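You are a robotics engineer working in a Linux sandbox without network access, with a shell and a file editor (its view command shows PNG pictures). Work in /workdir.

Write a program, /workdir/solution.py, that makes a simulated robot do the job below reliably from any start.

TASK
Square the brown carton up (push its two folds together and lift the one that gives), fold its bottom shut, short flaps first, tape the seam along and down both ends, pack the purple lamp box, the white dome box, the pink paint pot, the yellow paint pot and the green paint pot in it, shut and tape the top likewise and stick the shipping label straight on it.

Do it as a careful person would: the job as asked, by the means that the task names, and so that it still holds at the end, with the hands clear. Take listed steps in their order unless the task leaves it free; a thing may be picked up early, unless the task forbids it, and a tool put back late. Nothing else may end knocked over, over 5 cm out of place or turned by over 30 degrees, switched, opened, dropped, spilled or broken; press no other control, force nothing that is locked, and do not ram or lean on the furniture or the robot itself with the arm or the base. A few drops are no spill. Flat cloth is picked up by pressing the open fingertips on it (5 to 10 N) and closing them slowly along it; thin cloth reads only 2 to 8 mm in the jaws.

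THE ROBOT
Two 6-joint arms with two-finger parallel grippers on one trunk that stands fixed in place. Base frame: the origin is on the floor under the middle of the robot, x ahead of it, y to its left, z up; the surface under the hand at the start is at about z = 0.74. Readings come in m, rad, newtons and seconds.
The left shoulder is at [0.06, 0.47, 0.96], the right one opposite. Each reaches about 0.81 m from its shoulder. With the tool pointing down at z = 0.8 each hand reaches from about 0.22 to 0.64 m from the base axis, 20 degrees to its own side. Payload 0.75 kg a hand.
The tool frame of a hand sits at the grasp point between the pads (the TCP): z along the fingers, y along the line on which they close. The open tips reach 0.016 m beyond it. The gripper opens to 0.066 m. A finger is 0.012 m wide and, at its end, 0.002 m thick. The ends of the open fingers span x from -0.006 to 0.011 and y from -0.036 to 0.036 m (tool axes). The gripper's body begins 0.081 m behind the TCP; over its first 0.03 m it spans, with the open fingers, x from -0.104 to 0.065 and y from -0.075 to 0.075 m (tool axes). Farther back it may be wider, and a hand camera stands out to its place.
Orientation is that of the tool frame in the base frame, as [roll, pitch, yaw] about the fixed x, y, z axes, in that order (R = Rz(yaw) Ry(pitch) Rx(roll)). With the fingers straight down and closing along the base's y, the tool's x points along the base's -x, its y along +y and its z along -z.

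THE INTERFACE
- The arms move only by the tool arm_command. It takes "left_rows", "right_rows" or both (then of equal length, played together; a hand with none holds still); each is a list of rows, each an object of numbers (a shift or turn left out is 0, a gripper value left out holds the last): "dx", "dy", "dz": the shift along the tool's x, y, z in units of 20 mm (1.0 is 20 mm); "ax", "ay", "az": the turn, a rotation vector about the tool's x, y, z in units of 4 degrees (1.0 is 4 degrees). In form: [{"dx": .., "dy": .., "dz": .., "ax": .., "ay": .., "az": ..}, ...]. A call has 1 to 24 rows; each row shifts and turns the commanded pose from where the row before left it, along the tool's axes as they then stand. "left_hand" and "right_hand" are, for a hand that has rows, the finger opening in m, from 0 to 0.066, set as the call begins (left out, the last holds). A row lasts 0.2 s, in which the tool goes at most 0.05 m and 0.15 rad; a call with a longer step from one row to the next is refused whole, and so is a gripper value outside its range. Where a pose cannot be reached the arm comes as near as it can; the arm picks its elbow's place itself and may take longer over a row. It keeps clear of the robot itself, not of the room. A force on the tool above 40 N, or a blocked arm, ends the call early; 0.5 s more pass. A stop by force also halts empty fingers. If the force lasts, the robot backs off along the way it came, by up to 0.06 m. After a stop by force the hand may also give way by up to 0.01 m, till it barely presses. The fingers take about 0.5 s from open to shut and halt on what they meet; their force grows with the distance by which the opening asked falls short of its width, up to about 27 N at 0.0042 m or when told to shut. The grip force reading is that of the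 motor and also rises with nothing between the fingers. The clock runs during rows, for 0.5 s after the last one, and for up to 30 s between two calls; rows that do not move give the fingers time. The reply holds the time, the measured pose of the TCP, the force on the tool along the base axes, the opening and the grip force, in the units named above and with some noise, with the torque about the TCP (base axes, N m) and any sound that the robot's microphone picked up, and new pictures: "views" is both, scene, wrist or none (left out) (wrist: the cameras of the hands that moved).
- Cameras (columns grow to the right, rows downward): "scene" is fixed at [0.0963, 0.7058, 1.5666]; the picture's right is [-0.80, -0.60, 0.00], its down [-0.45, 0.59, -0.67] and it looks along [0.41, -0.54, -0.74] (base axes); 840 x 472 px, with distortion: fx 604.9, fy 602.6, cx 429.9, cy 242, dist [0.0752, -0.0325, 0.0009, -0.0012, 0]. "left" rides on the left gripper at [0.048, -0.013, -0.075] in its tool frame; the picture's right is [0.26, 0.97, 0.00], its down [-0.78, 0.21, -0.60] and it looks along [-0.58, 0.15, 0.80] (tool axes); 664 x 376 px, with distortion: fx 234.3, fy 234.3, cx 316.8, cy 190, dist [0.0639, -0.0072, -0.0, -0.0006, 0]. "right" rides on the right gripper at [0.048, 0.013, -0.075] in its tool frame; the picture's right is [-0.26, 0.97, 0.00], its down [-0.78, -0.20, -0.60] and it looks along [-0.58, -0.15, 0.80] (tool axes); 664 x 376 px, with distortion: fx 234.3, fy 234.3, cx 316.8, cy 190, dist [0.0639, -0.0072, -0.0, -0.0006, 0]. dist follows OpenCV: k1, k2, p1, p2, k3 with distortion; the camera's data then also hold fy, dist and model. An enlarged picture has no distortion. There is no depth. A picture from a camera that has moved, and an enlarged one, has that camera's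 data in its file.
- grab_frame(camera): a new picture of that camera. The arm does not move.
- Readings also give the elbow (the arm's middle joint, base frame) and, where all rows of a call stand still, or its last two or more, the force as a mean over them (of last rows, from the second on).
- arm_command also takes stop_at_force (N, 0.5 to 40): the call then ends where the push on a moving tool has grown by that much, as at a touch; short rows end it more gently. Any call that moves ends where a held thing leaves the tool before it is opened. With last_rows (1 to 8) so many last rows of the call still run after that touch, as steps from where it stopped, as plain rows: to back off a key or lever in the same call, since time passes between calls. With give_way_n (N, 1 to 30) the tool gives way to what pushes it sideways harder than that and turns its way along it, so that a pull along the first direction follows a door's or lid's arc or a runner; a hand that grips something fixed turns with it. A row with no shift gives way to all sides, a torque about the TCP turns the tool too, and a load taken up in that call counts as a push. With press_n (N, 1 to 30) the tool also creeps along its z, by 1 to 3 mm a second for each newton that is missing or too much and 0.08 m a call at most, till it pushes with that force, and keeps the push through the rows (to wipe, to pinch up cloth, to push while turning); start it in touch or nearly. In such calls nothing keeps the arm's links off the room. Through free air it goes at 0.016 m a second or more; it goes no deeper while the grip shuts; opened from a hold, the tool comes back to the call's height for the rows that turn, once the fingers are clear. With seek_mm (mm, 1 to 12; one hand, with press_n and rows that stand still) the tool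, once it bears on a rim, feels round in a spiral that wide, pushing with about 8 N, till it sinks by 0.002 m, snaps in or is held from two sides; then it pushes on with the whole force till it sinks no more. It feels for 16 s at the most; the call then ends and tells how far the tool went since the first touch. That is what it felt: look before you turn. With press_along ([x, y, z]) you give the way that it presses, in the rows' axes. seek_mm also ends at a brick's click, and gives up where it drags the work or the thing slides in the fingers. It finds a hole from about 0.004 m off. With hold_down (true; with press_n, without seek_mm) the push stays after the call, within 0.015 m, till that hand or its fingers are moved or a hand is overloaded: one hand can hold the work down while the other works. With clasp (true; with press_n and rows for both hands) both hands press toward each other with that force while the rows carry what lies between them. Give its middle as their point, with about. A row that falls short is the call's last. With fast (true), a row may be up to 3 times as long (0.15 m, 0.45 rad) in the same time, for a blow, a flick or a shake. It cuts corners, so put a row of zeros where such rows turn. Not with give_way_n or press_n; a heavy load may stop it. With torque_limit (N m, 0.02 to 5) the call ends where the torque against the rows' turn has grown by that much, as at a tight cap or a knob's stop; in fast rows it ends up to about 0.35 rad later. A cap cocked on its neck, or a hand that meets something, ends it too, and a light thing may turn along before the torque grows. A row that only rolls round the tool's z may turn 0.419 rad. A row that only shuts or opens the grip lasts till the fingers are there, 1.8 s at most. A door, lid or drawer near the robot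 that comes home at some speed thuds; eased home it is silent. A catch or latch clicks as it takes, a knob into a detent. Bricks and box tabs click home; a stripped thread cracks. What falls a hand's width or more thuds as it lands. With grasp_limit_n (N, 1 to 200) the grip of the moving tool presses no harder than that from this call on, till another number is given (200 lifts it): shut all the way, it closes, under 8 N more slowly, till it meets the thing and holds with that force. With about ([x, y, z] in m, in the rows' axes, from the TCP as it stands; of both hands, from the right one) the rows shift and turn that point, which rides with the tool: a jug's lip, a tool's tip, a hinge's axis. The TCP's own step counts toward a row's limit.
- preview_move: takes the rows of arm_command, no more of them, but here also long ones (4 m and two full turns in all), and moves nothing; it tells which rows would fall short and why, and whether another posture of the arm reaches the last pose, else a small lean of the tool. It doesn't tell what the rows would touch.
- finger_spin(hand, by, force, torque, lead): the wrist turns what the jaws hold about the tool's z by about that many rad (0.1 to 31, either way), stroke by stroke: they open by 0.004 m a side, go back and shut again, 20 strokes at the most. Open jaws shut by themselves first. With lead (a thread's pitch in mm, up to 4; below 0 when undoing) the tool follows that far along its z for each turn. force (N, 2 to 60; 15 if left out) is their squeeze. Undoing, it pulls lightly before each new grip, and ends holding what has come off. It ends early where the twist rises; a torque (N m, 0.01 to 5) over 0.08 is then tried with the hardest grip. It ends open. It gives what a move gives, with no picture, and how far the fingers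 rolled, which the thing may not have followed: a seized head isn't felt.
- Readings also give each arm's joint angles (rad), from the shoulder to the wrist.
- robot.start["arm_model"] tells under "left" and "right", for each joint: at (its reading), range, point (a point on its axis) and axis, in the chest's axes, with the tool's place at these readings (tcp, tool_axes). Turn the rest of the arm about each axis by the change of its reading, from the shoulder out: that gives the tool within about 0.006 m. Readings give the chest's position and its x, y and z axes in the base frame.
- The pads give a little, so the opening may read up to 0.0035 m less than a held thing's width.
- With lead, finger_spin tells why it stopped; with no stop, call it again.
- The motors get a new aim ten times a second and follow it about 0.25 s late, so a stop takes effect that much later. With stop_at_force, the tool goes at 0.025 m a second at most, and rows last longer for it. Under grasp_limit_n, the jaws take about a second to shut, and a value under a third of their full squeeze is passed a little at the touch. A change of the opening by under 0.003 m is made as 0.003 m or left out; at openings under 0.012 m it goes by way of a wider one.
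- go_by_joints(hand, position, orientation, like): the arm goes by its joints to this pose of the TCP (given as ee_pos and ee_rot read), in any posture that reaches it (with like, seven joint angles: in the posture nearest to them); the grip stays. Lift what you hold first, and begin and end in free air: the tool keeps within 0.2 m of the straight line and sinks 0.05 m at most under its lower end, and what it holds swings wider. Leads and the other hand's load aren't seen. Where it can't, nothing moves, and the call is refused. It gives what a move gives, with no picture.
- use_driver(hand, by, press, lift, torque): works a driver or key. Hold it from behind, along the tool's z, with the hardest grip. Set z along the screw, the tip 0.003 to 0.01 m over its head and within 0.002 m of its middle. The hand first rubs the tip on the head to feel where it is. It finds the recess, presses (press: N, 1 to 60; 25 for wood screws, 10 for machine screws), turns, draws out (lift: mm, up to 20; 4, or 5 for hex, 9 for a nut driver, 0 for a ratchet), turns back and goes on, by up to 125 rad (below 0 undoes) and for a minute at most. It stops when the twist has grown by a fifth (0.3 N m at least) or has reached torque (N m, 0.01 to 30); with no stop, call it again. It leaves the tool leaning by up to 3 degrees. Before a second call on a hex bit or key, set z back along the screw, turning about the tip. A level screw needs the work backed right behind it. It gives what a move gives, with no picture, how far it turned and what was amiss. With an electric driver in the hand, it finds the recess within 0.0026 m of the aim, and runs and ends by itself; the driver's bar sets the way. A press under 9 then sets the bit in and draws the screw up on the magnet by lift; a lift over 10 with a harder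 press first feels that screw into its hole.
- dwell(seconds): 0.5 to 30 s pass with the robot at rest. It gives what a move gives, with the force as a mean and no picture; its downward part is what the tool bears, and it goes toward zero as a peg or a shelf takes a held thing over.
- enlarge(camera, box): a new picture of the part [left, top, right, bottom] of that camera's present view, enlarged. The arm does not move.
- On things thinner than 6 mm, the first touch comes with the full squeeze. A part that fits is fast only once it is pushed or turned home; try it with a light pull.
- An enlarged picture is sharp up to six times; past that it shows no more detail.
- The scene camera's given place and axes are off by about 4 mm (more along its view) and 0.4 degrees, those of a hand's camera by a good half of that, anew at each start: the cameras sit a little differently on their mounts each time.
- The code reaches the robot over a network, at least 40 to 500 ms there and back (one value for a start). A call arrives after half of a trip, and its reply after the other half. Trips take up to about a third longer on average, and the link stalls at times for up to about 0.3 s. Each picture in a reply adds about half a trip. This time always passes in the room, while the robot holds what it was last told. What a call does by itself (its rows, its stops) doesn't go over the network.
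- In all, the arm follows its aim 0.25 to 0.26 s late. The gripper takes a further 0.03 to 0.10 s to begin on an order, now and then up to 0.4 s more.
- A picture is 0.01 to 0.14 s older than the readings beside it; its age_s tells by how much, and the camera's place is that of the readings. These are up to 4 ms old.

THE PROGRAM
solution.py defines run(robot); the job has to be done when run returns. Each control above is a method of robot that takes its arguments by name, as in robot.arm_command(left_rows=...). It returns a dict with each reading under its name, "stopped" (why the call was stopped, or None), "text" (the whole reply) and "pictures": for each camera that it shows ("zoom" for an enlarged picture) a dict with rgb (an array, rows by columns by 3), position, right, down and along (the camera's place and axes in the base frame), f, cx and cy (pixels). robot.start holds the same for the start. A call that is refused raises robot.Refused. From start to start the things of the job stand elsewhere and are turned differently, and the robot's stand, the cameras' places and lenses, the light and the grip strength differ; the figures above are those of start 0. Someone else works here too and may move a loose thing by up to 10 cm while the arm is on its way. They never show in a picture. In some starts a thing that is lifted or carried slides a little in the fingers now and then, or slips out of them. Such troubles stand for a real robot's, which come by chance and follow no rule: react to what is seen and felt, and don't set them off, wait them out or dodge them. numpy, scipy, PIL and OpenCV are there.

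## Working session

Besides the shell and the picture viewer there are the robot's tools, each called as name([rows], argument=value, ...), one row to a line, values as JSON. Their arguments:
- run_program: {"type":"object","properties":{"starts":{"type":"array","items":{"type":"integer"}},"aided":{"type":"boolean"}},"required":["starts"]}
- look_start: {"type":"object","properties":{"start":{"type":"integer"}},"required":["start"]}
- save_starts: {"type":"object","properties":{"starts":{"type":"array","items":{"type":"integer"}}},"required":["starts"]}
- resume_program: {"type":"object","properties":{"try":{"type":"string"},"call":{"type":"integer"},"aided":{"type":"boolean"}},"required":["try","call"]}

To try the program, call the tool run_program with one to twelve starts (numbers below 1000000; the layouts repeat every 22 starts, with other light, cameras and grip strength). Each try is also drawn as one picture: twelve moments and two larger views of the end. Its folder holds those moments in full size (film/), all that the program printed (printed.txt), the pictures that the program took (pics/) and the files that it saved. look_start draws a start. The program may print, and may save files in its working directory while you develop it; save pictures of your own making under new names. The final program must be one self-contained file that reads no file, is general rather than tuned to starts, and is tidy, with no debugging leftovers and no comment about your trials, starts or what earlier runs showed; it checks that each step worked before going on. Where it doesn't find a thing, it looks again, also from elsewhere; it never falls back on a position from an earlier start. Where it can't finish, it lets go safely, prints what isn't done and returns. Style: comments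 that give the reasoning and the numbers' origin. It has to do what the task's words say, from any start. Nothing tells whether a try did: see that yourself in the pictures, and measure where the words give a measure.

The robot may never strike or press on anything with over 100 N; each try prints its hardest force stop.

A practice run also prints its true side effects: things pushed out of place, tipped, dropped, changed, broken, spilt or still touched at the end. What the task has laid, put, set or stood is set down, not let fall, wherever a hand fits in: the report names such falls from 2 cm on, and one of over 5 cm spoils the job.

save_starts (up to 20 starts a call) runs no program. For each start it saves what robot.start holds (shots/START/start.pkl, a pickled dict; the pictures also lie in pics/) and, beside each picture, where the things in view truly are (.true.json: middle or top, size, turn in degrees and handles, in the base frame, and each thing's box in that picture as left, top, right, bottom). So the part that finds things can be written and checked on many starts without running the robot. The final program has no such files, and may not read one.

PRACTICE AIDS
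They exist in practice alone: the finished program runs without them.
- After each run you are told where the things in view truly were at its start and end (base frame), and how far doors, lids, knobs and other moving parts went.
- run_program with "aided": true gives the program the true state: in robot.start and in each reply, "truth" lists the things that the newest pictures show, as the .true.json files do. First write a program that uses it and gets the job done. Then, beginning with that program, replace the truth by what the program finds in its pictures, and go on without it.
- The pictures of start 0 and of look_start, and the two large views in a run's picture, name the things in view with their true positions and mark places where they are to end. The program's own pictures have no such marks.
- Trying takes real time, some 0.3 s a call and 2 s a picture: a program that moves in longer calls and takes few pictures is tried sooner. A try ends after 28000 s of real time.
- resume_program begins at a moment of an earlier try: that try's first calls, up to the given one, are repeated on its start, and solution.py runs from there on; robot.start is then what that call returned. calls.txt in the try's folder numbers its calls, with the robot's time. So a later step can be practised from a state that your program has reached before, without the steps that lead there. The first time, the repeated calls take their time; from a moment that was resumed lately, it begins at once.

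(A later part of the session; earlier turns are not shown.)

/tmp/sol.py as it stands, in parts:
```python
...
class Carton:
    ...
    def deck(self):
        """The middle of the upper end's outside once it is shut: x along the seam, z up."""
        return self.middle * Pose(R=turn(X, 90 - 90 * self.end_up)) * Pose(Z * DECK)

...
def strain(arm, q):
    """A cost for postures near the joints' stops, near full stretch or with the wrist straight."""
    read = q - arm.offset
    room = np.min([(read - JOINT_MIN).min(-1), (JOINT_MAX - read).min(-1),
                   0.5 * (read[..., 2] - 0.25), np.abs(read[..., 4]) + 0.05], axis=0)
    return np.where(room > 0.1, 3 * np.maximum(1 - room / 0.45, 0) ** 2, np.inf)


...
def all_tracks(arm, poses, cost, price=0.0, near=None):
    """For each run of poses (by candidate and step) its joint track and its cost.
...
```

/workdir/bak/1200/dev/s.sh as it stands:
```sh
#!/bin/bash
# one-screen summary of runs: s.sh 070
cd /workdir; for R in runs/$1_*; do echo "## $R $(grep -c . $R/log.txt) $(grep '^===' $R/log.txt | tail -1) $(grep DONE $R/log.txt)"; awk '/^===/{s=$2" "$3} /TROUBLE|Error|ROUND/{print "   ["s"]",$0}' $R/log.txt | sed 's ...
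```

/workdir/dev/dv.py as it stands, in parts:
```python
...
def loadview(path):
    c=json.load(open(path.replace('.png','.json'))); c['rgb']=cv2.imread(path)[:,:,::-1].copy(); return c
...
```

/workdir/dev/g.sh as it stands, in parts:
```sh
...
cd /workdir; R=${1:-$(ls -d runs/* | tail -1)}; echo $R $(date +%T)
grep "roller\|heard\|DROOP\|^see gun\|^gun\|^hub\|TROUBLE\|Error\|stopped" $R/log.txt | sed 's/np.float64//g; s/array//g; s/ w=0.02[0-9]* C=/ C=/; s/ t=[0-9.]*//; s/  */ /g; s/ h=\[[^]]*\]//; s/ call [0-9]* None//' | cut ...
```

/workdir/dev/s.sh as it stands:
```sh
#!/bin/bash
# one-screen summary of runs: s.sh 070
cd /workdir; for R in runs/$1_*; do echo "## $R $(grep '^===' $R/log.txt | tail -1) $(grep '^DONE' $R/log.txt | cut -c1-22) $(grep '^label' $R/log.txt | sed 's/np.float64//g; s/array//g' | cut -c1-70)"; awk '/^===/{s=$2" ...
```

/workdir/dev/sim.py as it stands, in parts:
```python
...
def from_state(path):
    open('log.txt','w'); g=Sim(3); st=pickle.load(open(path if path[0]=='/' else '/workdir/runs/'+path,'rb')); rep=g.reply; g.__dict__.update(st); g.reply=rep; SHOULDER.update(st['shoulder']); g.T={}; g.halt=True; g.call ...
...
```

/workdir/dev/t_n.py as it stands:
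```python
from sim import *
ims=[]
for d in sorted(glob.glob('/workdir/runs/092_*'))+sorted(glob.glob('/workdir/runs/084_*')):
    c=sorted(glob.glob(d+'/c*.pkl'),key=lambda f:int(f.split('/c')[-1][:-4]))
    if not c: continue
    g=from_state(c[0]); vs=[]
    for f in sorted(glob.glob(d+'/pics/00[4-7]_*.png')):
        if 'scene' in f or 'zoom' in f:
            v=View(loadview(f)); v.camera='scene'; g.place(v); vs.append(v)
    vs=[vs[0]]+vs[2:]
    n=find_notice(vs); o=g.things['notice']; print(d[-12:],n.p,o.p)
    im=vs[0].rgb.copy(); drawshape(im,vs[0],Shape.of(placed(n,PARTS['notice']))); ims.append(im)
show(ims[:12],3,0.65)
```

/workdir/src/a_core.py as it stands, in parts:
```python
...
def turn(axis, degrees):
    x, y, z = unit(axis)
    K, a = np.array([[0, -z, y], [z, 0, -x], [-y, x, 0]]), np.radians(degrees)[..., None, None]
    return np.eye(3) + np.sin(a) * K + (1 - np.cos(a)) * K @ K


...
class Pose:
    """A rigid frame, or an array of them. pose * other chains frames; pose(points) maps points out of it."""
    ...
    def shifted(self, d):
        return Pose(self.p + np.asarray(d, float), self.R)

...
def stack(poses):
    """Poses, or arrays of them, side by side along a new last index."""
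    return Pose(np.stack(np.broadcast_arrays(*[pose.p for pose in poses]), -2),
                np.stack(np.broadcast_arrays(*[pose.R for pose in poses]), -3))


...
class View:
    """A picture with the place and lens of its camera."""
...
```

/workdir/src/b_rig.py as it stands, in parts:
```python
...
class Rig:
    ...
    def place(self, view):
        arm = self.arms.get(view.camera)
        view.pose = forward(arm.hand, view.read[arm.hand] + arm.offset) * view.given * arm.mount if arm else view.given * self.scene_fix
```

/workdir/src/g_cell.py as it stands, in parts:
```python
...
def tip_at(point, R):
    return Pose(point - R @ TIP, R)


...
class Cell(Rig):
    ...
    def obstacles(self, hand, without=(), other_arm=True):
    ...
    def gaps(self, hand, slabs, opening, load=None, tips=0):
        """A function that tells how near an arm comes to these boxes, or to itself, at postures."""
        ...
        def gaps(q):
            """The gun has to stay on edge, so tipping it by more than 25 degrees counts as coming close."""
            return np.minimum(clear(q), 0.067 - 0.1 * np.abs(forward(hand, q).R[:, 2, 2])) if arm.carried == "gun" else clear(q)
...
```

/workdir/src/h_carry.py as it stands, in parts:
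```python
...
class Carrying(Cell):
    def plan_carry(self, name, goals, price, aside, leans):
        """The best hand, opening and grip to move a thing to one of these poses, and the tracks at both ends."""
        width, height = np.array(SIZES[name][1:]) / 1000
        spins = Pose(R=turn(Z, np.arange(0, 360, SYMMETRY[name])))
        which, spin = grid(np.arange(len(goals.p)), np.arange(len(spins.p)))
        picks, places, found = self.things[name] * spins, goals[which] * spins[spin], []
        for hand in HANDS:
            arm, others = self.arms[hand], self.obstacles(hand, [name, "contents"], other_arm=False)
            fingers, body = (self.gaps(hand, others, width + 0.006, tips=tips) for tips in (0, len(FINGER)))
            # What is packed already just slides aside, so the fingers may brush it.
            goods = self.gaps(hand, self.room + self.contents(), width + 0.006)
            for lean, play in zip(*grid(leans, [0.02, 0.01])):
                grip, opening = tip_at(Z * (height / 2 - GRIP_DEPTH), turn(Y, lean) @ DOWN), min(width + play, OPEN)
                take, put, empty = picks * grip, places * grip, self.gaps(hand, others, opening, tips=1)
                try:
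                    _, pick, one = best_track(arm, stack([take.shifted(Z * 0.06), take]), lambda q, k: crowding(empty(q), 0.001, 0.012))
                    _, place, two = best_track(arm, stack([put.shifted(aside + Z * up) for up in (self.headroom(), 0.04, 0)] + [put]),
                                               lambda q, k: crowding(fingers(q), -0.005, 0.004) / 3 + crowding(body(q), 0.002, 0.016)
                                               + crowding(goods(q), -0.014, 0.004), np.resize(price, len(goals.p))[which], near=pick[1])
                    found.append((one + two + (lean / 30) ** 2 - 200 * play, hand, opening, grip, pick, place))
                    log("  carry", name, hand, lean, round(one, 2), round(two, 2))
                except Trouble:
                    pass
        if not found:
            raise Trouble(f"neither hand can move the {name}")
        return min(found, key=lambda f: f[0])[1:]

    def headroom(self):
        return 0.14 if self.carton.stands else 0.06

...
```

View /workdir/v/m1.png

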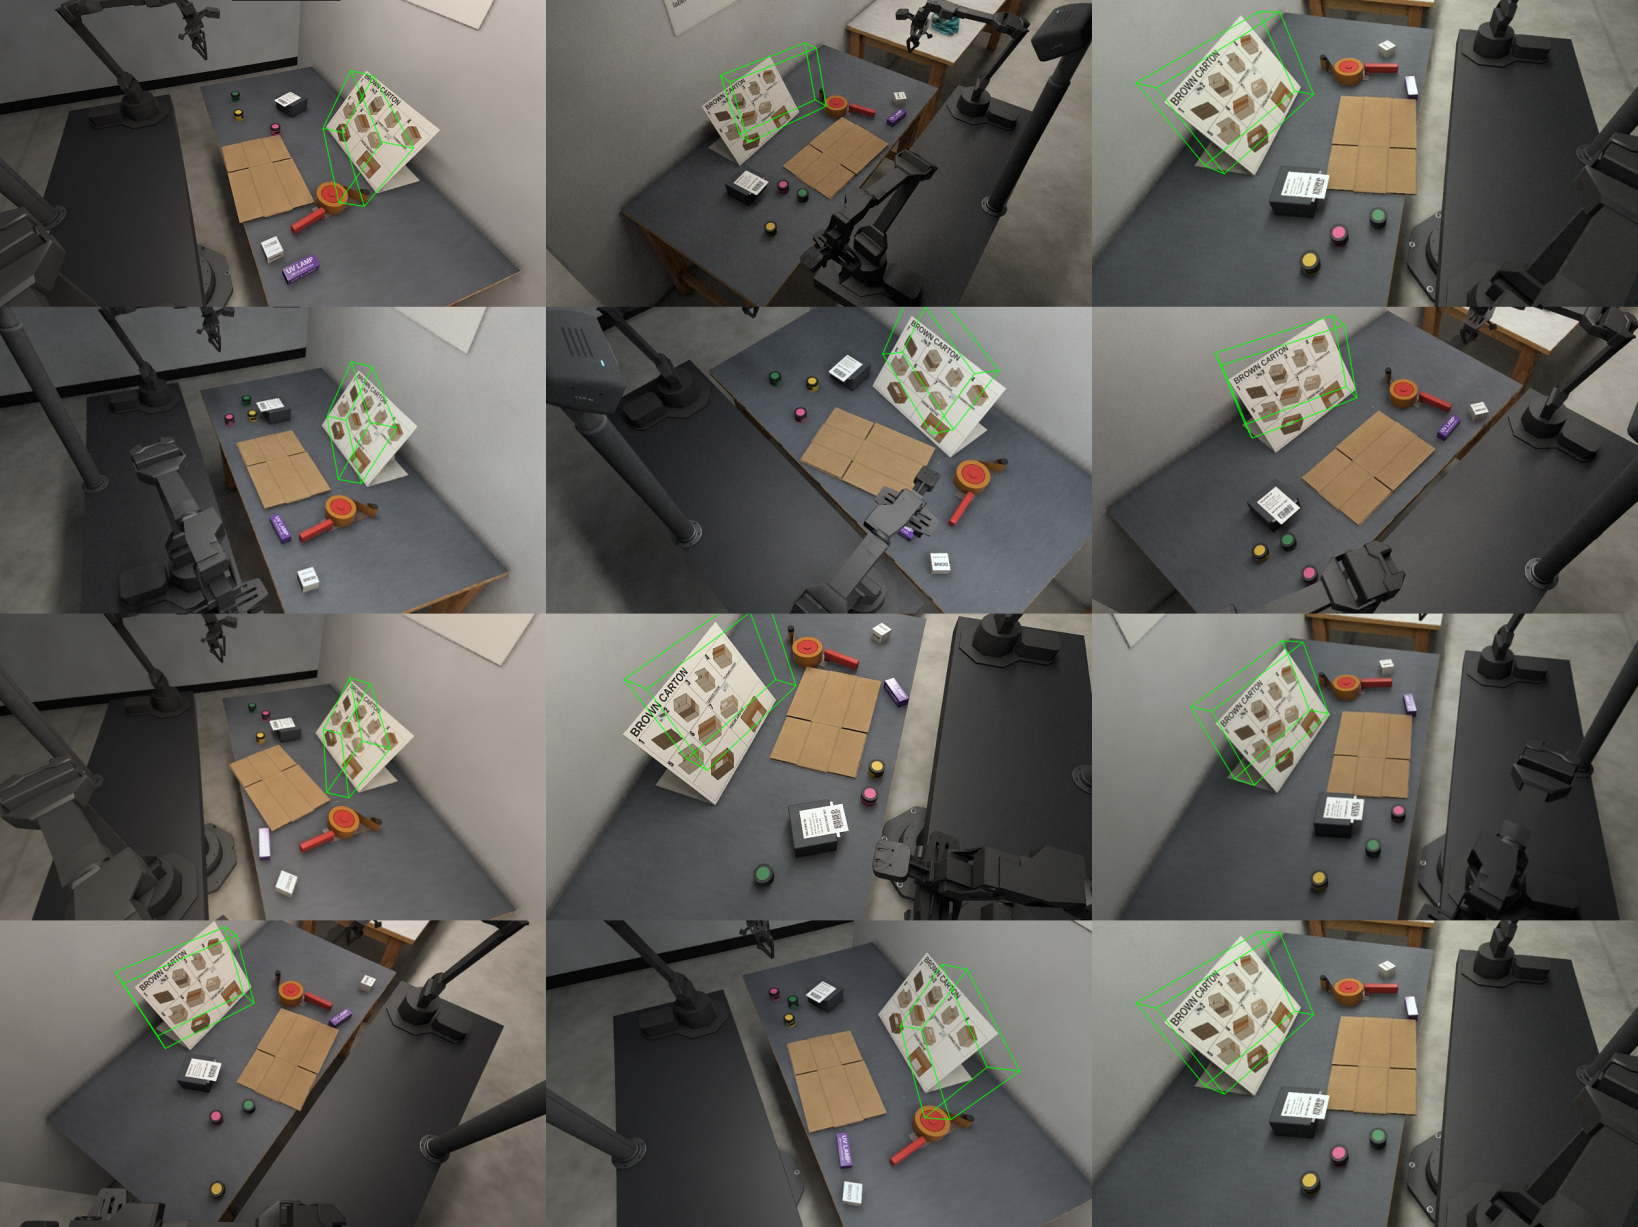

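```bash
cd /workdir/dev; cat > real.py <<'E'
# like sim, but with the real picture functions
import sys; sys.path.insert(0,'/workdir/dev')
import dv
keep={k:getattr(dv,k) for k in('likeness','contrast','find_thing')}
from sim import *
for k,v in keep.items(): setattr(dv,k,v); globals()[k]=v
def states(d): return sorted(glob.glob(d+'/c[0-9]*.pkl'),key=lambda f:int(f.split('/c')[-1][:-4]))
def scene_view(g,f):
    v=View(loadview(f)); v.camera='scene'; g.place(v); return v
E
sed -i 's/from sim import/from real import/' t_n.py; python t_n.py
```

```text
/092_start20 [ 0.8343 -0.02    0.74  ] [ 0.835 -0.     0.74 ]
/092_start21 [0.755 0.124 0.74 ] [0.755 0.12  0.74 ]
/092_start30 [ 0.735 -0.016  0.74 ] [0.735 0.02  0.74 ]
/092_start32 [ 0.765 -0.084  0.74 ] [ 0.765 -0.1    0.74 ]
/092_start34 [ 0.6581 -0.1161  0.74  ] [ 0.655 -0.18   0.74 ]
/092_start35 [ 0.71 -0.02  0.74] [ 0.705 -0.02   0.74 ]
/092_start36 [ 0.79 -0.04  0.74] [ 0.79 -0.06  0.74]
/092_start37 [0.7361 0.096  0.74  ] [0.735 0.06  0.74 ]
/084_start22 [0.7028 0.0158 0.74  ] [ 0.7  -0.    0.74]
/084_start24 [ 0.7393 -0.06    0.74  ] [ 0.74 -0.06  0.74]
/084_start29 [0.7494 0.072  0.74  ] [0.75 0.08 0.74]
/084_start30 [ 0.735 -0.016  0.74 ] [0.735 0.02  0.74 ]
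/084_start31 [0.69  0.004 0.74 ] [ 0.69 -0.02  0.74]
/084_start32 [ 0.765 -0.084  0.74 ] [ 0.765 -0.1    0.74 ]
/084_start34 [ 0.6581 -0.1161  0.74  ] [ 0.655 -0.18   0.74 ]
/084_start35 [ 0.71 -0.02  0.74] [ 0.705 -0.02   0.74 ]
```

View /workdir/v/m1.png

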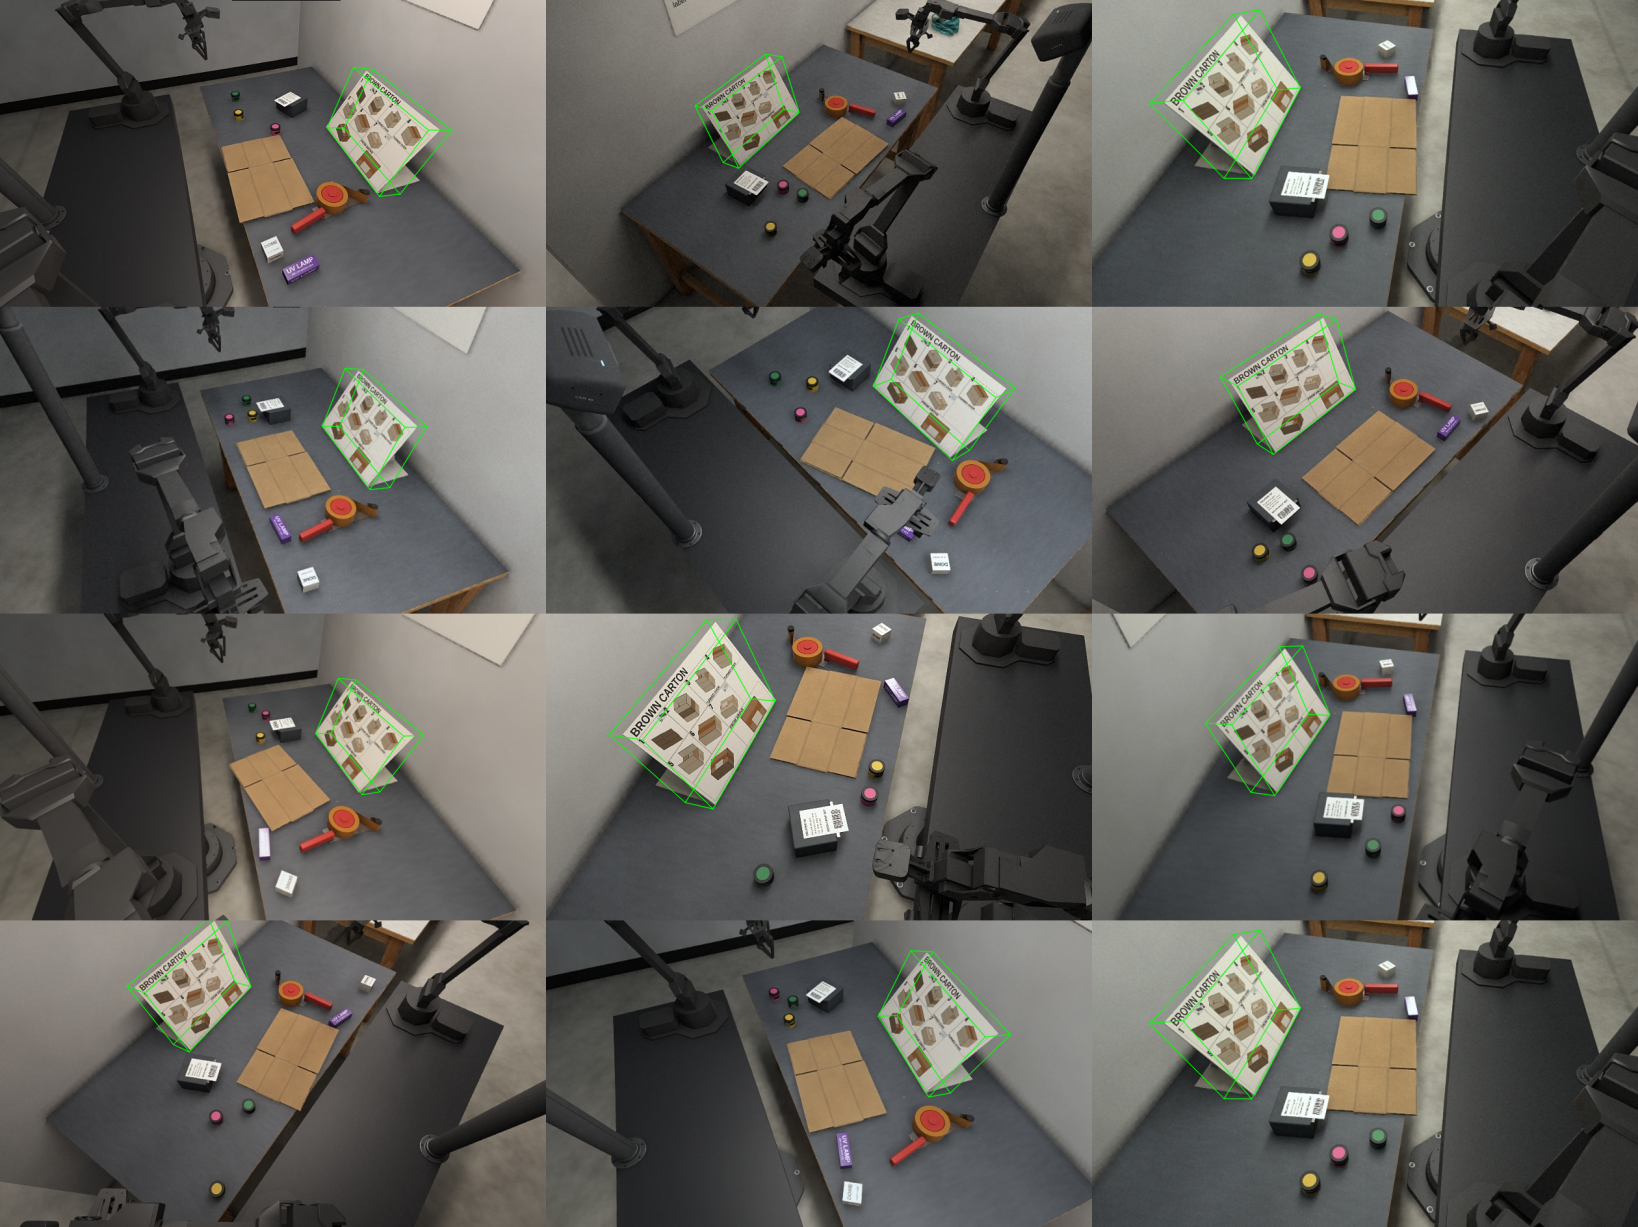

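```bash
cd /workdir; N=12 dev/s.sh 092; grep -n "SAVED\|===" runs/092_start32/log.txt | tail -12; cd dev; python - <<'E'
from real import *
import pickle
for k,L in LAY.items() if isinstance(LAY,dict) else enumerate(LAY):
    g=Sim(k); print(k,round(g.edge,3),np.round(L['flat'],2),{n:np.round(p.p[:2],2).tolist() for n,p in g.things.items() if n in ITEMS+('gun','label')})
E
```

```text
## runs/092_start20 === 10 pack pink n 397 clock 1001.9  
   [0 square] TROUBLE 64 a fingertip missed its fold square:225 open_up:182 break_open:161
   [0 square] TROUBLE 97 the carton does not open square:225 open_up:182 break_open:173
   [0 square] TROUBLE 116 a move was stopped (stopped in row 5 (left hand): the held thing left the tool; the commanded pose is now the measured one) square:216 clear:118
   [10 pack] TROUBLE 407 the pink was moved pack:124 carry:94 pick_up:58 see_thing:251
   [10 pack] TROUBLE 415 the pink was moved pack:124 carry:94 pick_up:58 see_thing:251
   [10 pack] TROUBLE 423 the pink was moved pack:124 carry:94 pick_up:58 see_thing:251
   [10 pack] TROUBLE 431 the pink was moved pack:124 carry:94 pick_up:58 see_thing:251
   [10 pack] TROUBLE 439 the pink was moved pack:124 carry:94 pick_up:58 see_thing:251
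   [10 pack] dv.Trouble: the pink was moved
## runs/092_start21 === 17 label n 571 clock 1409.2 DONE 1490.3 cpu 207.97 label (([-4., 37.,  1.]), ((0.007280109889280524), (0.3426493727412518
   [0 square] TROUBLE 50 the green was moved square:216 clear:118 carry:94 pick_up:58 see_thing:251
   [16 tape] TROUBLE 492 the gun was moved tape:224 lay_strip:196 take_gun:99 see_thing:251
## runs/092_start30 === 17 label n 517 clock 1408.0 DONE 1500.1 cpu 203.75 label (([ 3., 40.,  1.]), ((0.004527692569068705), (0.3501244052046997
   [0 square] TROUBLE 30 the lamp was moved square:216 clear:118 carry:94 pick_up:58 see_thing:251
   [16 tape] TROUBLE 438 the gun was moved tape:224 lay_strip:196 take_gun:99 see_thing:251
## runs/092_start32 === 10 pack pink n 305 clock 790.6  
   [10 pack] TROUBLE 310 neither hand can move the pink pack:124 carry:92 plan_carry:41
   [10 pack] TROUBLE 313 neither hand can move the pink pack:124 carry:92 plan_carry:41
   [10 pack] TROUBLE 316 neither hand can move the pink pack:124 carry:92 plan_carry:41
   [10 pack] TROUBLE 319 neither hand can move the pink pack:124 carry:92 plan_carry:41
   [10 pack] TROUBLE 322 neither hand can move the pink pack:124 carry:92 plan_carry:41
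   [10 pack] dv.Trouble: neither hand can move the pink
## runs/092_start34 === 4 tape n 147 clock 365.9  
   [4 tape] TROUBLE 159 the right hand finds no room tape:224 lay_strip:196 take_gun:97 plan_gun:90 best_track:132
   [4 tape] TROUBLE 169 the right hand finds no room tape:224 lay_strip:196 take_gun:97 plan_gun:90 best_track:132
   [4 tape] TROUBLE 179 the right hand finds no room tape:224 lay_strip:196 take_gun:97 plan_gun:90 best_track:132
   [4 tape] TROUBLE 189 the right hand finds no room tape:224 lay_strip:196 take_gun:97 plan_gun:90 best_track:132
   [4 tape] TROUBLE 199 the right hand finds no room tape:224 lay_strip:196 take_gun:97 plan_gun:90 best_track:132
   [4 tape] dv.Trouble: the right hand finds no room
## runs/092_start35 === 17 label n 573 clock 1682.6 DONE 1785.9 cpu 226.28 label (([ 3., 44.,  1.]), ((0.0029154759474226528), (0.273434907869387
   [9 pack] TROUBLE 301 the dome is not in the right hand as it should be pack:124 carry:94 pick_up:63 holds:53
   [16 tape] TROUBLE 487 the gun was moved tape:224 lay_strip:196 take_gun:99 see_thing:251
## runs/092_start36 === 17 label n 519 clock 1629.8 DONE 1740.6 cpu 251.41 label (([ 3., 44.,  1.]), ((0.003162277660168382), (0.7649095567440714
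## runs/092_start37 === 2 fold_short_flaps n 150 clock 363.6  
   [2 fold_short_flaps] TROUBLE 163 a flap does not give fold_short_flaps:80 push_flaps:65
   [2 fold_short_flaps] TROUBLE 171 the left hand finds no room fold_short_flaps:80 push_flaps:41 flap_track:33 best_chain:148
   [2 fold_short_flaps] TROUBLE 174 the left hand finds no room fold_short_flaps:80 push_flaps:41 flap_track:33 best_chain:148
   [2 fold_short_flaps] TROUBLE 177 the left hand finds no room fold_short_flaps:80 push_flaps:41 flap_track:33 best_chain:148
   [2 fold_short_flaps] TROUBLE 180 the left hand finds no room fold_short_flaps:80 push_flaps:41 flap_track:33 best_chain:148
   [2 fold_short_flaps] dv.Trouble: the left hand finds no room
286:SAVED splay_1_0 after call 237
297:=== 8 pack lamp n 251 clock 696.7
300:SAVED packlamp_1_0 after call 254
312:=== 9 pack dome n 277 clock 739.0
315:SAVED packdome_1_0 after call 282
330:=== 10 pack pink n 305 clock 790.6
333:SAVED packpink_1_0 after call 310
341:SAVED packpink_1_1 after call 313
349:SAVED packpink_1_2 after call 316
357:SAVED packpink_1_3 after call 319
365:SAVED packpink_1_4 after call 322
379:    g.k=k; t0=time.process_time(); log(f'=== {k} {st[1].__name__}',*st[2:],'n',g.n,'clock',g.reply['clock']); g.attempt(*st[1:])
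0 0.305 [ 0.46 -0.03  0.1 ] {'lamp': [0.37, -0.3], 'dome': [0.5, -0.53], 'pink': [0.33, 0.24], 'yellow': [0.51, 0.5], 'green': [0.38, 0.38], 'label': [0.49, 0.29], 'gun': [0.6, -0.36]}
1 0.256 [ 0.47 -0.02  0.26] {'lamp': [0.28, -0.25], 'dome': [0.34, -0.59], 'pink': [0.44, 0.36], 'yellow': [0.31, 0.26], 'green': [0.4, 0.45], 'label': [0.62, 0.23], 'gun': [0.44, -0.42]}
2 0.232 [ 0.38 -0.07  0.16] {'lamp': [0.31, -0.34], 'dome': [0.3, -0.58], 'pink': [0.44, 0.31], 'yellow': [0.28, 0.48], 'green': [0.38, 0.21], 'label': [0.59, 0.2], 'gun': [0.52, -0.34]}
3 0.323 [ 0.47 -0.07 -0.14] {'lamp': [0.39, -0.33], 'dome': [0.4, -0.56], 'pink': [0.46, 0.24], 'yellow': [0.45, 0.36], 'green': [0.38, 0.27], 'label': [0.67, 0.19], 'gun': [0.62, -0.39]}
4 0.271 [ 0.44 -0.08 -0.24] {'lamp': [0.35, -0.34], 'dome': [0.39, -0.49], 'pink': [0.4, 0.33], 'yellow': [0.55, 0.42], 'green': [0.44, 0.52], 'label': [0.52, 0.29], 'gun': [0.56, -0.36]}
5 0.241 [ 0.41 -0.06 -0.28] {'lamp': [0.29, -0.36], 'dome': [0.39, -0.52], 'pink': [0.37, 0.33], 'yellow': [0.46, 0.5], 'green': [0.29, 0.19], 'label': [0.5, 0.28], 'gun': [0.51, -0.32]}
6 0.324 [ 0.46 -0.09 -0.05] {'lamp': [0.38, -0.45], 'dome': [0.57, -0.62], 'pink': [0.46, 0.23], 'yellow': [0.4, 0.32], 'green': [0.51, 0.34], 'label': [0.63, 0.25], 'gun': [0.6, -0.45]}
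7 0.299 [ 0.45  0.07 -0.14] {'lamp': [0.37, -0.21], 'dome': [0.34, -0.34], 'pink': [0.38, 0.58], 'yellow': [0.39, 0.4], 'green': [0.44, 0.5], 'label': [0.56, 0.45], 'gun': [0.63, -0.26]}
8 0.261 [ 0.41 -0.02  0.14] {'lamp': [0.32, -0.29], 'dome': [0.46, -0.52], 'pink': [0.43, 0.34], 'yellow': [0.48, 0.42], 'green': [0.34, 0.27], 'label': [0.55, 0.24], 'gun': [0.54, -0.34]}
9 0.283 [ 0.48 -0.11  0.09] {'lamp': [0.34, -0.39], 'dome': [0.39, -0.65], 'pink': [0.35, 0.18], 'yellow': [0.31, 0.32], 'green': [0.52, 0.42], 'label': [0.5, 0.21], 'gun': [0.54, -0.47]}
10 0.334 [ 0.48 -0.05  0.  ] {'lamp': [0.36, -0.36], 'dome': [0.38, -0.57], 'pink': [0.36, 0.31], 'yellow': [0.47, 0.3], 'green': [0.48, 0.44], 'label': [0.56, 0.29], 'gun': [0.56, -0.39]}
11 0.283 [0.48 0.   0.  ] {'lamp': [0.44, -0.48], 'dome': [0.31, -0.42], 'pink': [0.4, 0.25], 'yellow': [0.43, 0.35], 'green': [0.46, 0.49], 'label': [0.56, 0.34], 'gun': [0.56, -0.34]}
12 0.252 [ 0.43 -0.12  0.35] {'lamp': [0.32, -0.39], 'dome': [0.32, -0.55], 'pink': [0.36, 0.16], 'yellow': [0.49, 0.25], 'green': [0.4, 0.37], 'label': [0.61, 0.19], 'gun': [0.59, -0.44]}
13 0.241 [0.43 0.   0.  ] {'lamp': [0.32, -0.31], 'dome': [0.28, -0.44], 'pink': [0.29, 0.42], 'yellow': [0.45, 0.47], 'green': [0.41, 0.39], 'label': [0.5, 0.34], 'gun': [0.51, -0.34]}
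14 0.313 [ 0.48 -0.1   0.28] {'lamp': [0.37, -0.37], 'dome': [0.41, -0.52], 'pink': [0.55, 0.37], 'yellow': [0.48, 0.19], 'green': [0.49, 0.47], 'label': [0.6, 0.21], 'gun': [0.64, -0.38]}
15 0.283 [ 0.52 -0.09  0.  ] {'lamp': [0.33, -0.25], 'dome': [0.44, -0.53], 'pink': [0.34, 0.17], 'yellow': [0.33, 0.07], 'green': [0.54, 0.45], 'label': [0.43, 0.3], 'gun': [0.64, -0.35]}
16 0.264 [0.41 0.01 0.14] {'lamp': [0.35, -0.27], 'dome': [0.37, -0.4], 'pink': [0.57, 0.55], 'yellow': [0.43, 0.55], 'green': [0.37, 0.34], 'label': [0.55, 0.36], 'gun': [0.58, -0.24]}
17 0.224 [ 0.41 -0.   -0.37] {'lamp': [0.33, -0.26], 'dome': [0.37, -0.46], 'pink': [0.45, 0.56], 'yellow': [0.34, 0.41], 'green': [0.36, 0.49], 'label': [0.6, 0.32], 'gun': [0.55, -0.31]}
18 0.298 [0.48 0.   0.  ] {'lamp': [0.35, -0.52], 'dome': [0.46, -0.47], 'pink': [0.39, 0.47], 'yellow': [0.4, 0.28], 'green': [0.43, 0.38], 'label': [0.56, 0.34], 'gun': [0.56, -0.34]}
19 0.275 [0.44 0.02 0.23] {'lamp': [0.35, -0.33], 'dome': [0.41, -0.51], 'pink': [0.46, 0.3], 'yellow': [0.49, 0.6], 'green': [0.41, 0.4], 'label': [0.58, 0.36], 'gun': [0.55, -0.31]}
```

```bash
cd /workdir; for s in 21 30 35 36; do echo "# $s"; grep -n "SAW gun\|ROUND gun\|DROOP down\|^hub\|^gun" runs/092_start$s/log.txt | sed 's/np.float64//g; s/array//g' | cut -c1-190; done; cd dev; python t_pk.py /workdir/runs/092_start32/c310.pkl pink
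```

```text
# 21
84:   ROUND gun 102 moved None true [-1. -4.  0.]
106:   ROUND gun 118 moved None true [-1. -4.  0.]
120:   ROUND gun 134 moved None true [-1. -4.  0.]
132:   ROUND gun 149 moved None true [-1. -4.  0.]
141:gun 10 0.0 11.6 [ 0.3736  0.8422  1.2183 -2.9444 -1.0561  0.0952] [-0.0537  0.772   1.4371 -2.0356 -1.6194 -0.4315]
142:   SAW gun 158 [-0.2 -3.4  0. ] err (([1. , 0.3, 0. ]), (0.2))
143:hub 0.7233201132880317 [-0.001 -0.002  0.   ]
187:gun 9 0.0 10.8 [ 0.3729  0.7921  1.3192 -2.958  -0.9549 -0.0173] [-0.0704  0.7375  1.5022 -2.0154 -1.5699 -0.578 ]
188:   DROOP down n=209/209 t=554.0 -0.7 yaw 9.4 c=[ 2. -1.  2.] h=[-92. -17.   1.] tilt=9 w=0.0218 ff=32.6 model=[-0.2  3.  -6.6]
192:   ROUND gun 219 moved None true [-9. -1.  0.]
274:   ROUND gun 248 moved [-7.  2.  0.] true [-9. -1.  0.]
296:   ROUND gun 262 moved None true [-9. -1.  0.]
307:   ROUND gun 277 moved None true [-9. -1.  0.]
310:   ROUND gun 280 moved None true [-9. -1.  0.]
325:   ROUND gun 306 moved None true [-9. -1.  0.]
343:   ROUND gun 333 moved None true [-9. -1.  0.]
360:   ROUND gun 363 moved None true [-9. -1.  0.]
378:   ROUND gun 385 moved None true [-9. -1.  0.]
401:   ROUND gun 415 moved None true [-9. -1.  0.]
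410:   ROUND gun 440 moved None true [-9. -1.  0.]
418:   ROUND gun 448 moved None true [-9. -1.  0.]
431:   ROUND gun 464 moved [-8.  2.  0.] true [-9. -1.  0.]
443:   ROUND gun 483 moved [-8.  2.  0.] true [-9. -1.  0.]
452:gun 9 0.0 10.8 [ 0.3717  0.8333  1.2337 -2.9638 -1.051   0.107 ] [-0.0634  0.7751  1.4308 -2.0382 -1.624  -0.4302]
453:   SAW gun 492 [-7.8 -1.7  0. ] err (([ 1.5, -0.6,  0. ]), (0.9))
468:gun 9 -0.15 11.0 [ 0.3616  0.8302  1.2399 -2.9627 -1.0732 -0.054 ] [-0.0354  0.7854  1.4098 -2.0161 -1.6028 -0.4078]
469:   SAW gun 512 [-0.5 -0.5  0. ] err (([ 1. , -1.1,  0. ]), (0.9))
470:hub 0.7714737786187066 [-0.0005 -0.001   0.    ]
510:gun 9 0.0 10.8 [ 0.3734  0.7982  1.3065 -2.9606 -0.9612  0.0124] [-0.0689  0.7424  1.4918 -2.0156 -1.5704 -0.5457]
512:   DROOP down n=564/564 t=1395.4 -2.8 yaw 9.8 c=[-0. -2.  2.] h=[-94. -18.  -2.] tilt=10 w=0.0218 ff=33.0 model=[-0.1  3.  -5.1]
# 30
93:   ROUND gun 93 moved None true [ 0. -0.  0.]
129:gun 12 -0.15 14.3 [ 0.1393  0.6271  1.6546 -2.8704 -0.8875 -0.2187] [-0.236   0.8001  1.3819 -2.0526 -1.6537 -0.4186]
130:   SAW gun 134 [1.5 0.5 0. ] err (([1.5, 0.8, 0. ]), (0.5))
131:hub 0.8171476920445759 [-0.001 -0.001  0.   ]
175:gun 11 -0.15 13.3 [ 0.142   0.6096  1.6886 -2.8737 -0.8344 -0.3398] [-0.241   0.7792  1.4228 -2.0369 -1.6166 -0.5584]
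176:   DROOP down n=185/185 t=552.8 6.3 yaw 10.4 c=[ 2.  1. -2.] h=[-92. -16.   8.] tilt=11 w=0.0218 ff=33.2 model=[-0.1  2.  -7. ]
315:   ROUND gun 244 moved [-5.  4.  0.] true [-4.  2.  0.]
327:   ROUND gun 259 moved [-5.  4.  0.] true [-4.  2.  0.]
331:   ROUND gun 262 moved [-5.  4.  0.] true [-4.  2.  0.]
346:   ROUND gun 285 moved [-5.  4.  0.] true [-4.  2.  0.]
460:gun 12 -0.15 13.9 [ 0.1376  0.6286  1.6517 -2.8709 -0.8892 -0.2198] [-0.237   0.8026  1.377  -2.053  -1.6556 -0.4167]
461:   SAW gun 438 [-2.8  2.3  0. ] err (([ 0.9, -0.2,  0. ]), (0.4))
476:gun 13 -0.3 15.0 [ 0.1262  0.6493  1.614  -2.8654 -0.9422 -0.3686] [-0.1897  0.7867  1.4095 -2.0223 -1.6099 -0.4123]
477:   SAW gun 460 [0. 0. 0.] err (([ 0.9, -0.2,  0. ]), (0.4))
478:hub 0.8171476920445759 [-0.001 -0.001  0.   ]
521:gun 11 -0.15 12.9 [ 0.142   0.6096  1.6886 -2.8737 -0.8344 -0.3398] [-0.241   0.7792  1.4228 -2.0369 -1.6166 -0.5584]
522:   DROOP down n=510/510 t=1393.7 0.1 yaw 10.3 c=[ 1.  0. -0.] h=[-93. -17.  -0.] tilt=11 w=0.0218 ff=33.2 model=[-0.1  2.  -7. ]
# 35
106:gun 6 -0.15 7.9 [ 0.2054  0.5417  1.8066 -2.9948 -0.7959 -0.0756] [-0.2486  0.7019  1.5825 -2.0524 -1.6004 -0.5064]
107:   SAW gun 138 [ 0.3 -1.6  0. ] err (([0.3, 0.3, 0. ]), (0.2))
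108:hub 0.565717617670695 [-0.001 -0.002  0.   ]
154:gun 6 -0.15 7.8 [ 0.1882  0.5152  1.8617 -2.9738 -0.7364 -0.3454] [-0.2654  0.6779  1.6348 -2.0401 -1.5733 -0.7714]
155:   DROOP down n=195/195 t=634.1 5.7 yaw 10.9 c=[ 3.  0. -5.] h=[-90. -17.   4.] tilt=5 w=0.0218 ff=25.9 model=[ -0.2   2.  -13.4]
159:   ROUND gun 205 moved [-9.  7.  0.] true [-9.  6.  0.]
266:   ROUND gun 239 moved [-9.  7.  0.] true [-9.  6.  0.]
288:   ROUND gun 253 moved [-9.  8.  0.] true [-9.  6.  0.]
299:   ROUND gun 268 moved [-8.  8.  0.] true [-9.  6.  0.]
302:   ROUND gun 271 moved [-9.  8.  0.] true [-9.  6.  0.]
317:   ROUND gun 297 moved [-9.  8.  0.] true [-9.  6.  0.]
334:   ROUND gun 307 moved [-9.  8.  0.] true [-9.  6.  0.]
352:   ROUND gun 330 moved [-8.  8.  0.] true [-9.  6.  0.]
371:   ROUND gun 357 moved [-9.  7.  0.] true [-9.  6.  0.]
389:   ROUND gun 384 moved [-9.  8.  0.] true [-9.  6.  0.]
412:   ROUND gun 410 moved [-9.  8.  0.] true [-9.  6.  0.]
421:   ROUND gun 434 moved [-9.  7.  0.] true [-9.  6.  0.]
429:   ROUND gun 442 moved [-9.  8.  0.] true [-9.  6.  0.]
442:   ROUND gun 459 moved [-9.  7.  0.] true [-9.  6.  0.]
455:   ROUND gun 478 moved [-8.  8.  0.] true [-9.  6.  0.]
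464:gun 6 -0.15 7.9 [ 0.1967  0.5393  1.8113 -2.9946 -0.7945 -0.0846] [-0.2566  0.7036  1.5791 -2.0576 -1.6066 -0.5076]
465:   SAW gun 487 [-8.8  5.3  0. ] err (([-0.2, -0.5,  0. ]), (0.1))
480:gun 7 -0.3 9.0 [ 0.1846  0.5505  1.7912 -2.9819 -0.8366 -0.3593] [-0.1824  0.7251  1.535  -2.0699 -1.6308 -0.495 ]
481:   SAW gun 508 [0.6 0.3 0. ] err (([ 0.4, -0.2,  0. ]), (0.1))
482:hub 0.628575152821011 [-0.0005 -0.002   0.    ]
527:gun 6 -0.15 7.9 [ 0.1902  0.523   1.8452 -2.9839 -0.7613 -0.3351] [-0.2629  0.6868  1.6167 -2.0504 -1.5884 -0.7626]
528:   DROOP down n=566/566 t=1666.8 5.3 yaw 10.1 c=[ 3.  0. -4.] h=[-90. -16.   5.] tilt=5 w=0.0218 ff=26.4 model=[ -0.1   1.  -13.4]
532:   ROUND gun 576 moved [-3.  7.  0.] true [-3.  6.  0.]
577:   ROUND gun 622 moved [-3.  7.  0.] true [-3.  6.  0.]
# 36
133:gun 13 -0.3 15.1 [ 0.025   0.9161  1.0829 -2.899  -1.1859 -0.2389] [-0.3129  0.7995  1.3852 -2.002  -1.5898 -0.3902]
134:   SAW gun 150 [ 4.8 -0.6  0. ] err (([4.2, 0. , 0. ]), (0.1))
135:hub 0.7542901568942599 [ 0.    -0.001  0.   ]
180:gun 13 -0.3 15.0 [ 0.0147  0.9113  1.0951 -2.8902 -1.1666 -0.4937] [-0.3183  0.7961  1.3952 -1.998  -1.5809 -0.6341]
181:   DROOP down n=194/194 t=636.7 5.9 yaw 10.3 c=[-3. -0. -4.] h=[-96. -17.   5.] tilt=12 w=0.0218 ff=22.0 model=[ -0.1   1.  -13.4]
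186:   ROUND gun 204 moved [-14.   1.   0.] true [-14.   1.   0.]
459:gun 15 -0.6 17.3 [ 0.0046  0.9746  0.9721 -2.8966 -1.315  -0.5118] [-0.259   0.8041  1.3758 -1.9681 -1.5475 -0.3663]
460:   SAW gun 464 [ 4.7 -0.1  0. ] err (([4.7, 0.4, 0. ]), (0.5))
461:hub 0.8170106675889757 [-0.0005 -0.001   0.    ]
505:gun 16 -0.45 18.2 [ 0.0116  1.0181  0.8881 -2.902  -1.3867 -0.4501] [-0.28    0.7874  1.4187 -1.9703 -1.5546 -0.5721]
506:   DROOP down n=512/512 t=1611.7 -0.6 yaw 9.5 c=[-1. -1. -3.] h=[-95. -16.  -4.] tilt=15 w=0.0218 ff=21.8 model=[  0.6  -6.  -12.2]
510:   ROUND gun 522 moved [-13.  -1.   0.] true [-12.  -2.   0.]
[ 0.4405 -0.0187  0.846 ] [np.float64(-48.694697874302896), np.float64(-38.90203793010149)] {'lamp': array([-34., -31., -82.]), 'dome': array([ 18., -56., -78.])} [0.3618 0.3083 0.76  ]
left -40 pick 0.0 reach 9 best F=-2 B=-2 spin=120  maxB=-2
left -30 pick 0.0 reach 8 best F=-10 B=5 spin=130  maxB=5
left -20 pick 0.0 reach 0
left -10 pick 0.0 reach 0
left 0 pick 0.0 reach 0
left 10 pick 0.0 reach 0
left 20 pick 0.0 reach 0
left 30 pick 0.0 reach 8 best F=-14 B=-11 spin=320  maxB=-11
left 40 pick 0.0 reach 8 best F=-22 B=-22 spin=320  maxB=-22
right -40 pick inf reach 18 best F=-31 B=-31 spin=280  maxB=-31
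right -30 pick inf reach 22 best F=-25 B=-24 spin=160  maxB=-24
right -20 pick inf reach 25 best F=-23 B=-11 spin=140  maxB=-11
right -10 pick inf reach 33 best F=-13 B=-13 spin=100  maxB=-12
right 0 pick inf reach 34 best F=-19 B=-19 spin=270  maxB=-19
right 10 pick inf reach 30 best F=-8 B=-6 spin=290  maxB=-6
right 20 pick inf reach 22 best F=-23 B=-17 spin=330  maxB=-17
right 30 pick inf reach 21 best F=-32 B=-32 spin=90  maxB=-32
right 40 pick inf reach 18 best F=-30 B=-29 spin=100  maxB=-29
```

```bash
cd /workdir/dev; cat > t_pk3.py <<'E'
from sim import *
g=from_state(sys.argv[1]); name=sys.argv[2]; self=g; deck=g.carton.deck
print(deck.p, np.degrees(np.arctan2(deck.R[1,0],deck.R[0,0])))
for (x,y),way_down in (((-23,62),(-23,53)),((-23,53),(-23,53)),((-23,48),(-23,48)),((-15,50),(-15,50))):
  yaw=0
  goals = (deck * Pose((x / 1000, y / 1000, FLOOR + SIZES[name][2] / 2000), turn(Z, yaw)))[None]; aside=deck.R @ vec(*np.subtract(way_down, (x, y)), 0) / 1000
  width, height = np.array(SIZES[name][1:]) / 1000
  spins = Pose(R=turn(Z, np.arange(0, 360, 5)))
  places = goals[0] * spins; hand='left'
  arm, others = self.arms[hand], self.obstacles(hand, [name,'contents'], other_arm=False)
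  fingers, body = (self.gaps(hand, others, width + 0.006, tips=tips) for tips in (0, len(FINGER)))
  print(x,y)
  for lean in range(-45,-14,5):
        grip = tip_at(Z * (height / 2 - GRIP_DEPTH), turn(Y, lean) @ DOWN); put=places*grip
        S=stack([put.shifted(aside + Z * up) for up in (self.headroom(), 0.04, 0)] + [put])
        q,b=all_tracks(arm,S,lambda q,k:0*q[:,0]); ok=np.isfinite(b)
        o=f'   {lean} reach {ok.sum()} last-only {np.isfinite(all_tracks(arm,S[:,1:],lambda q,k:0*q[:,0])[1]).sum()}'
        if ok.any():
            F=np.array([fingers(t) for t in q[ok]])*1000; B=np.array([body(t) for t in q[ok]])*1000
            k=np.argmax(np.minimum(F+5,B-2).min(1)); o+=f' best F={np.round(F[k])} B={np.round(B[k])} spin={np.nonzero(ok)[0][k]*5} strain={np.round(strain(arm,q[ok][k]),1)}'
        print(o)
E
python t_pk3.py 092_start32/c310.pkl pink
```

```text
[ 0.4405 -0.0187  0.846 ] 143.20129863186173
-23 62
   -45 reach 19 last-only 19 best F=[40. 16.  4. -2.] B=[40. 19.  4. -2.] spin=115 strain=[0.4 0.7 1.3 1.4]
   -40 reach 19 last-only 19 best F=[40. 15.  7.  3.] B=[40. 28.  7.  3.] spin=115 strain=[0.7 0.9 1.4 1.5]
   -35 reach 19 last-only 19 best F=[40. 11. 10.  1.] B=[40. 34. 10.  9.] spin=120 strain=[0.9 0.8 1.3 1.3]
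   -30 reach 16 last-only 17 best F=[40.  7.  1. -6.] B=[40. 36. 17. 10.] spin=125 strain=[1.3 0.8 1.3 1.4]
   -25 reach 10 last-only 13 best F=[ 40.  -2. -12. -19.] B=[40. 25. -1. -8.] spin=140 strain=[1.5 0.8 1.2 1.3]
   -20 reach 0 last-only 0
   -15 reach 0 last-only 0
-23 53
   -45 reach 20 last-only 20 best F=[40. 16.  4.  4.] B=[40. 19.  4.  4.] spin=115 strain=[0.4 0.7 1.3 1.3]
   -40 reach 20 last-only 20 best F=[40. 15.  7.  7.] B=[40. 28.  7.  7.] spin=115 strain=[0.7 0.9 1.4 1.4]
   -35 reach 19 last-only 19 best F=[40. 14. 12. 12.] B=[40. 37. 12. 12.] spin=115 strain=[1.4 1.1 1.7 1.7]
   -30 reach 16 last-only 17 best F=[40.  7.  1.  1.] B=[40. 36. 17. 17.] spin=125 strain=[1.3 0.8 1.3 1.3]
   -25 reach 10 last-only 14 best F=[ 40.  -2. -12. -12.] B=[40. 25. -1. -1.] spin=140 strain=[1.5 0.8 1.2 1.2]
   -20 reach 0 last-only 4
   -15 reach 0 last-only 0
-23 48
   -45 reach 21 last-only 21 best F=[40. 15.  5.  5.] B=[40. 15.  5.  5.] spin=115 strain=[0.4 0.7 1.3 1.3]
   -40 reach 20 last-only 20 best F=[40. 19. 10. 10.] B=[40. 24. 10. 10.] spin=115 strain=[0.7 0.8 1.4 1.4]
   -35 reach 19 last-only 19 best F=[40. 18. 14. 14.] B=[40. 33. 14. 14.] spin=115 strain=[1.3 1.1 1.6 1.6]
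   -30 reach 17 last-only 18 best F=[40. 14. 10. 10.] B=[40. 38. 19. 19.] spin=120 strain=[1.8 1.1 1.6 1.6]
   -25 reach 11 last-only 14 best F=[40.  5. -5. -5.] B=[40. 33.  8.  8.] spin=135 strain=[1.7 0.9 1.3 1.3]
   -20 reach 0 last-only 6
   -15 reach 0 last-only 0
-15 50
   -45 reach 22 last-only 22 best F=[40. 15.  6.  6.] B=[40. 15.  6.  6.] spin=110 strain=[0.5 0.8 1.4 1.4]
   -40 reach 21 last-only 21 best F=[40. 20. 11. 11.] B=[40. 24. 11. 11.] spin=110 strain=[0.8 0.9 1.5 1.5]
   -35 reach 21 last-only 21 best F=[40. 19. 15. 15.] B=[40. 33. 15. 15.] spin=110 strain=[1.4 1.1 1.7 1.7]
   -30 reach 19 last-only 19 best F=[40. 15. 13. 13.] B=[40. 33. 18. 18.] spin=115 strain=[1.8 1.1 1.6 1.6]
   -25 reach 14 last-only 17 best F=[40.  5. -4. -4.] B=[40. 32. 11. 11.] spin=130 strain=[1.4 0.7 1.2 1.2]
   -20 reach 0 last-only 11
   -15 reach 0 last-only 0
```

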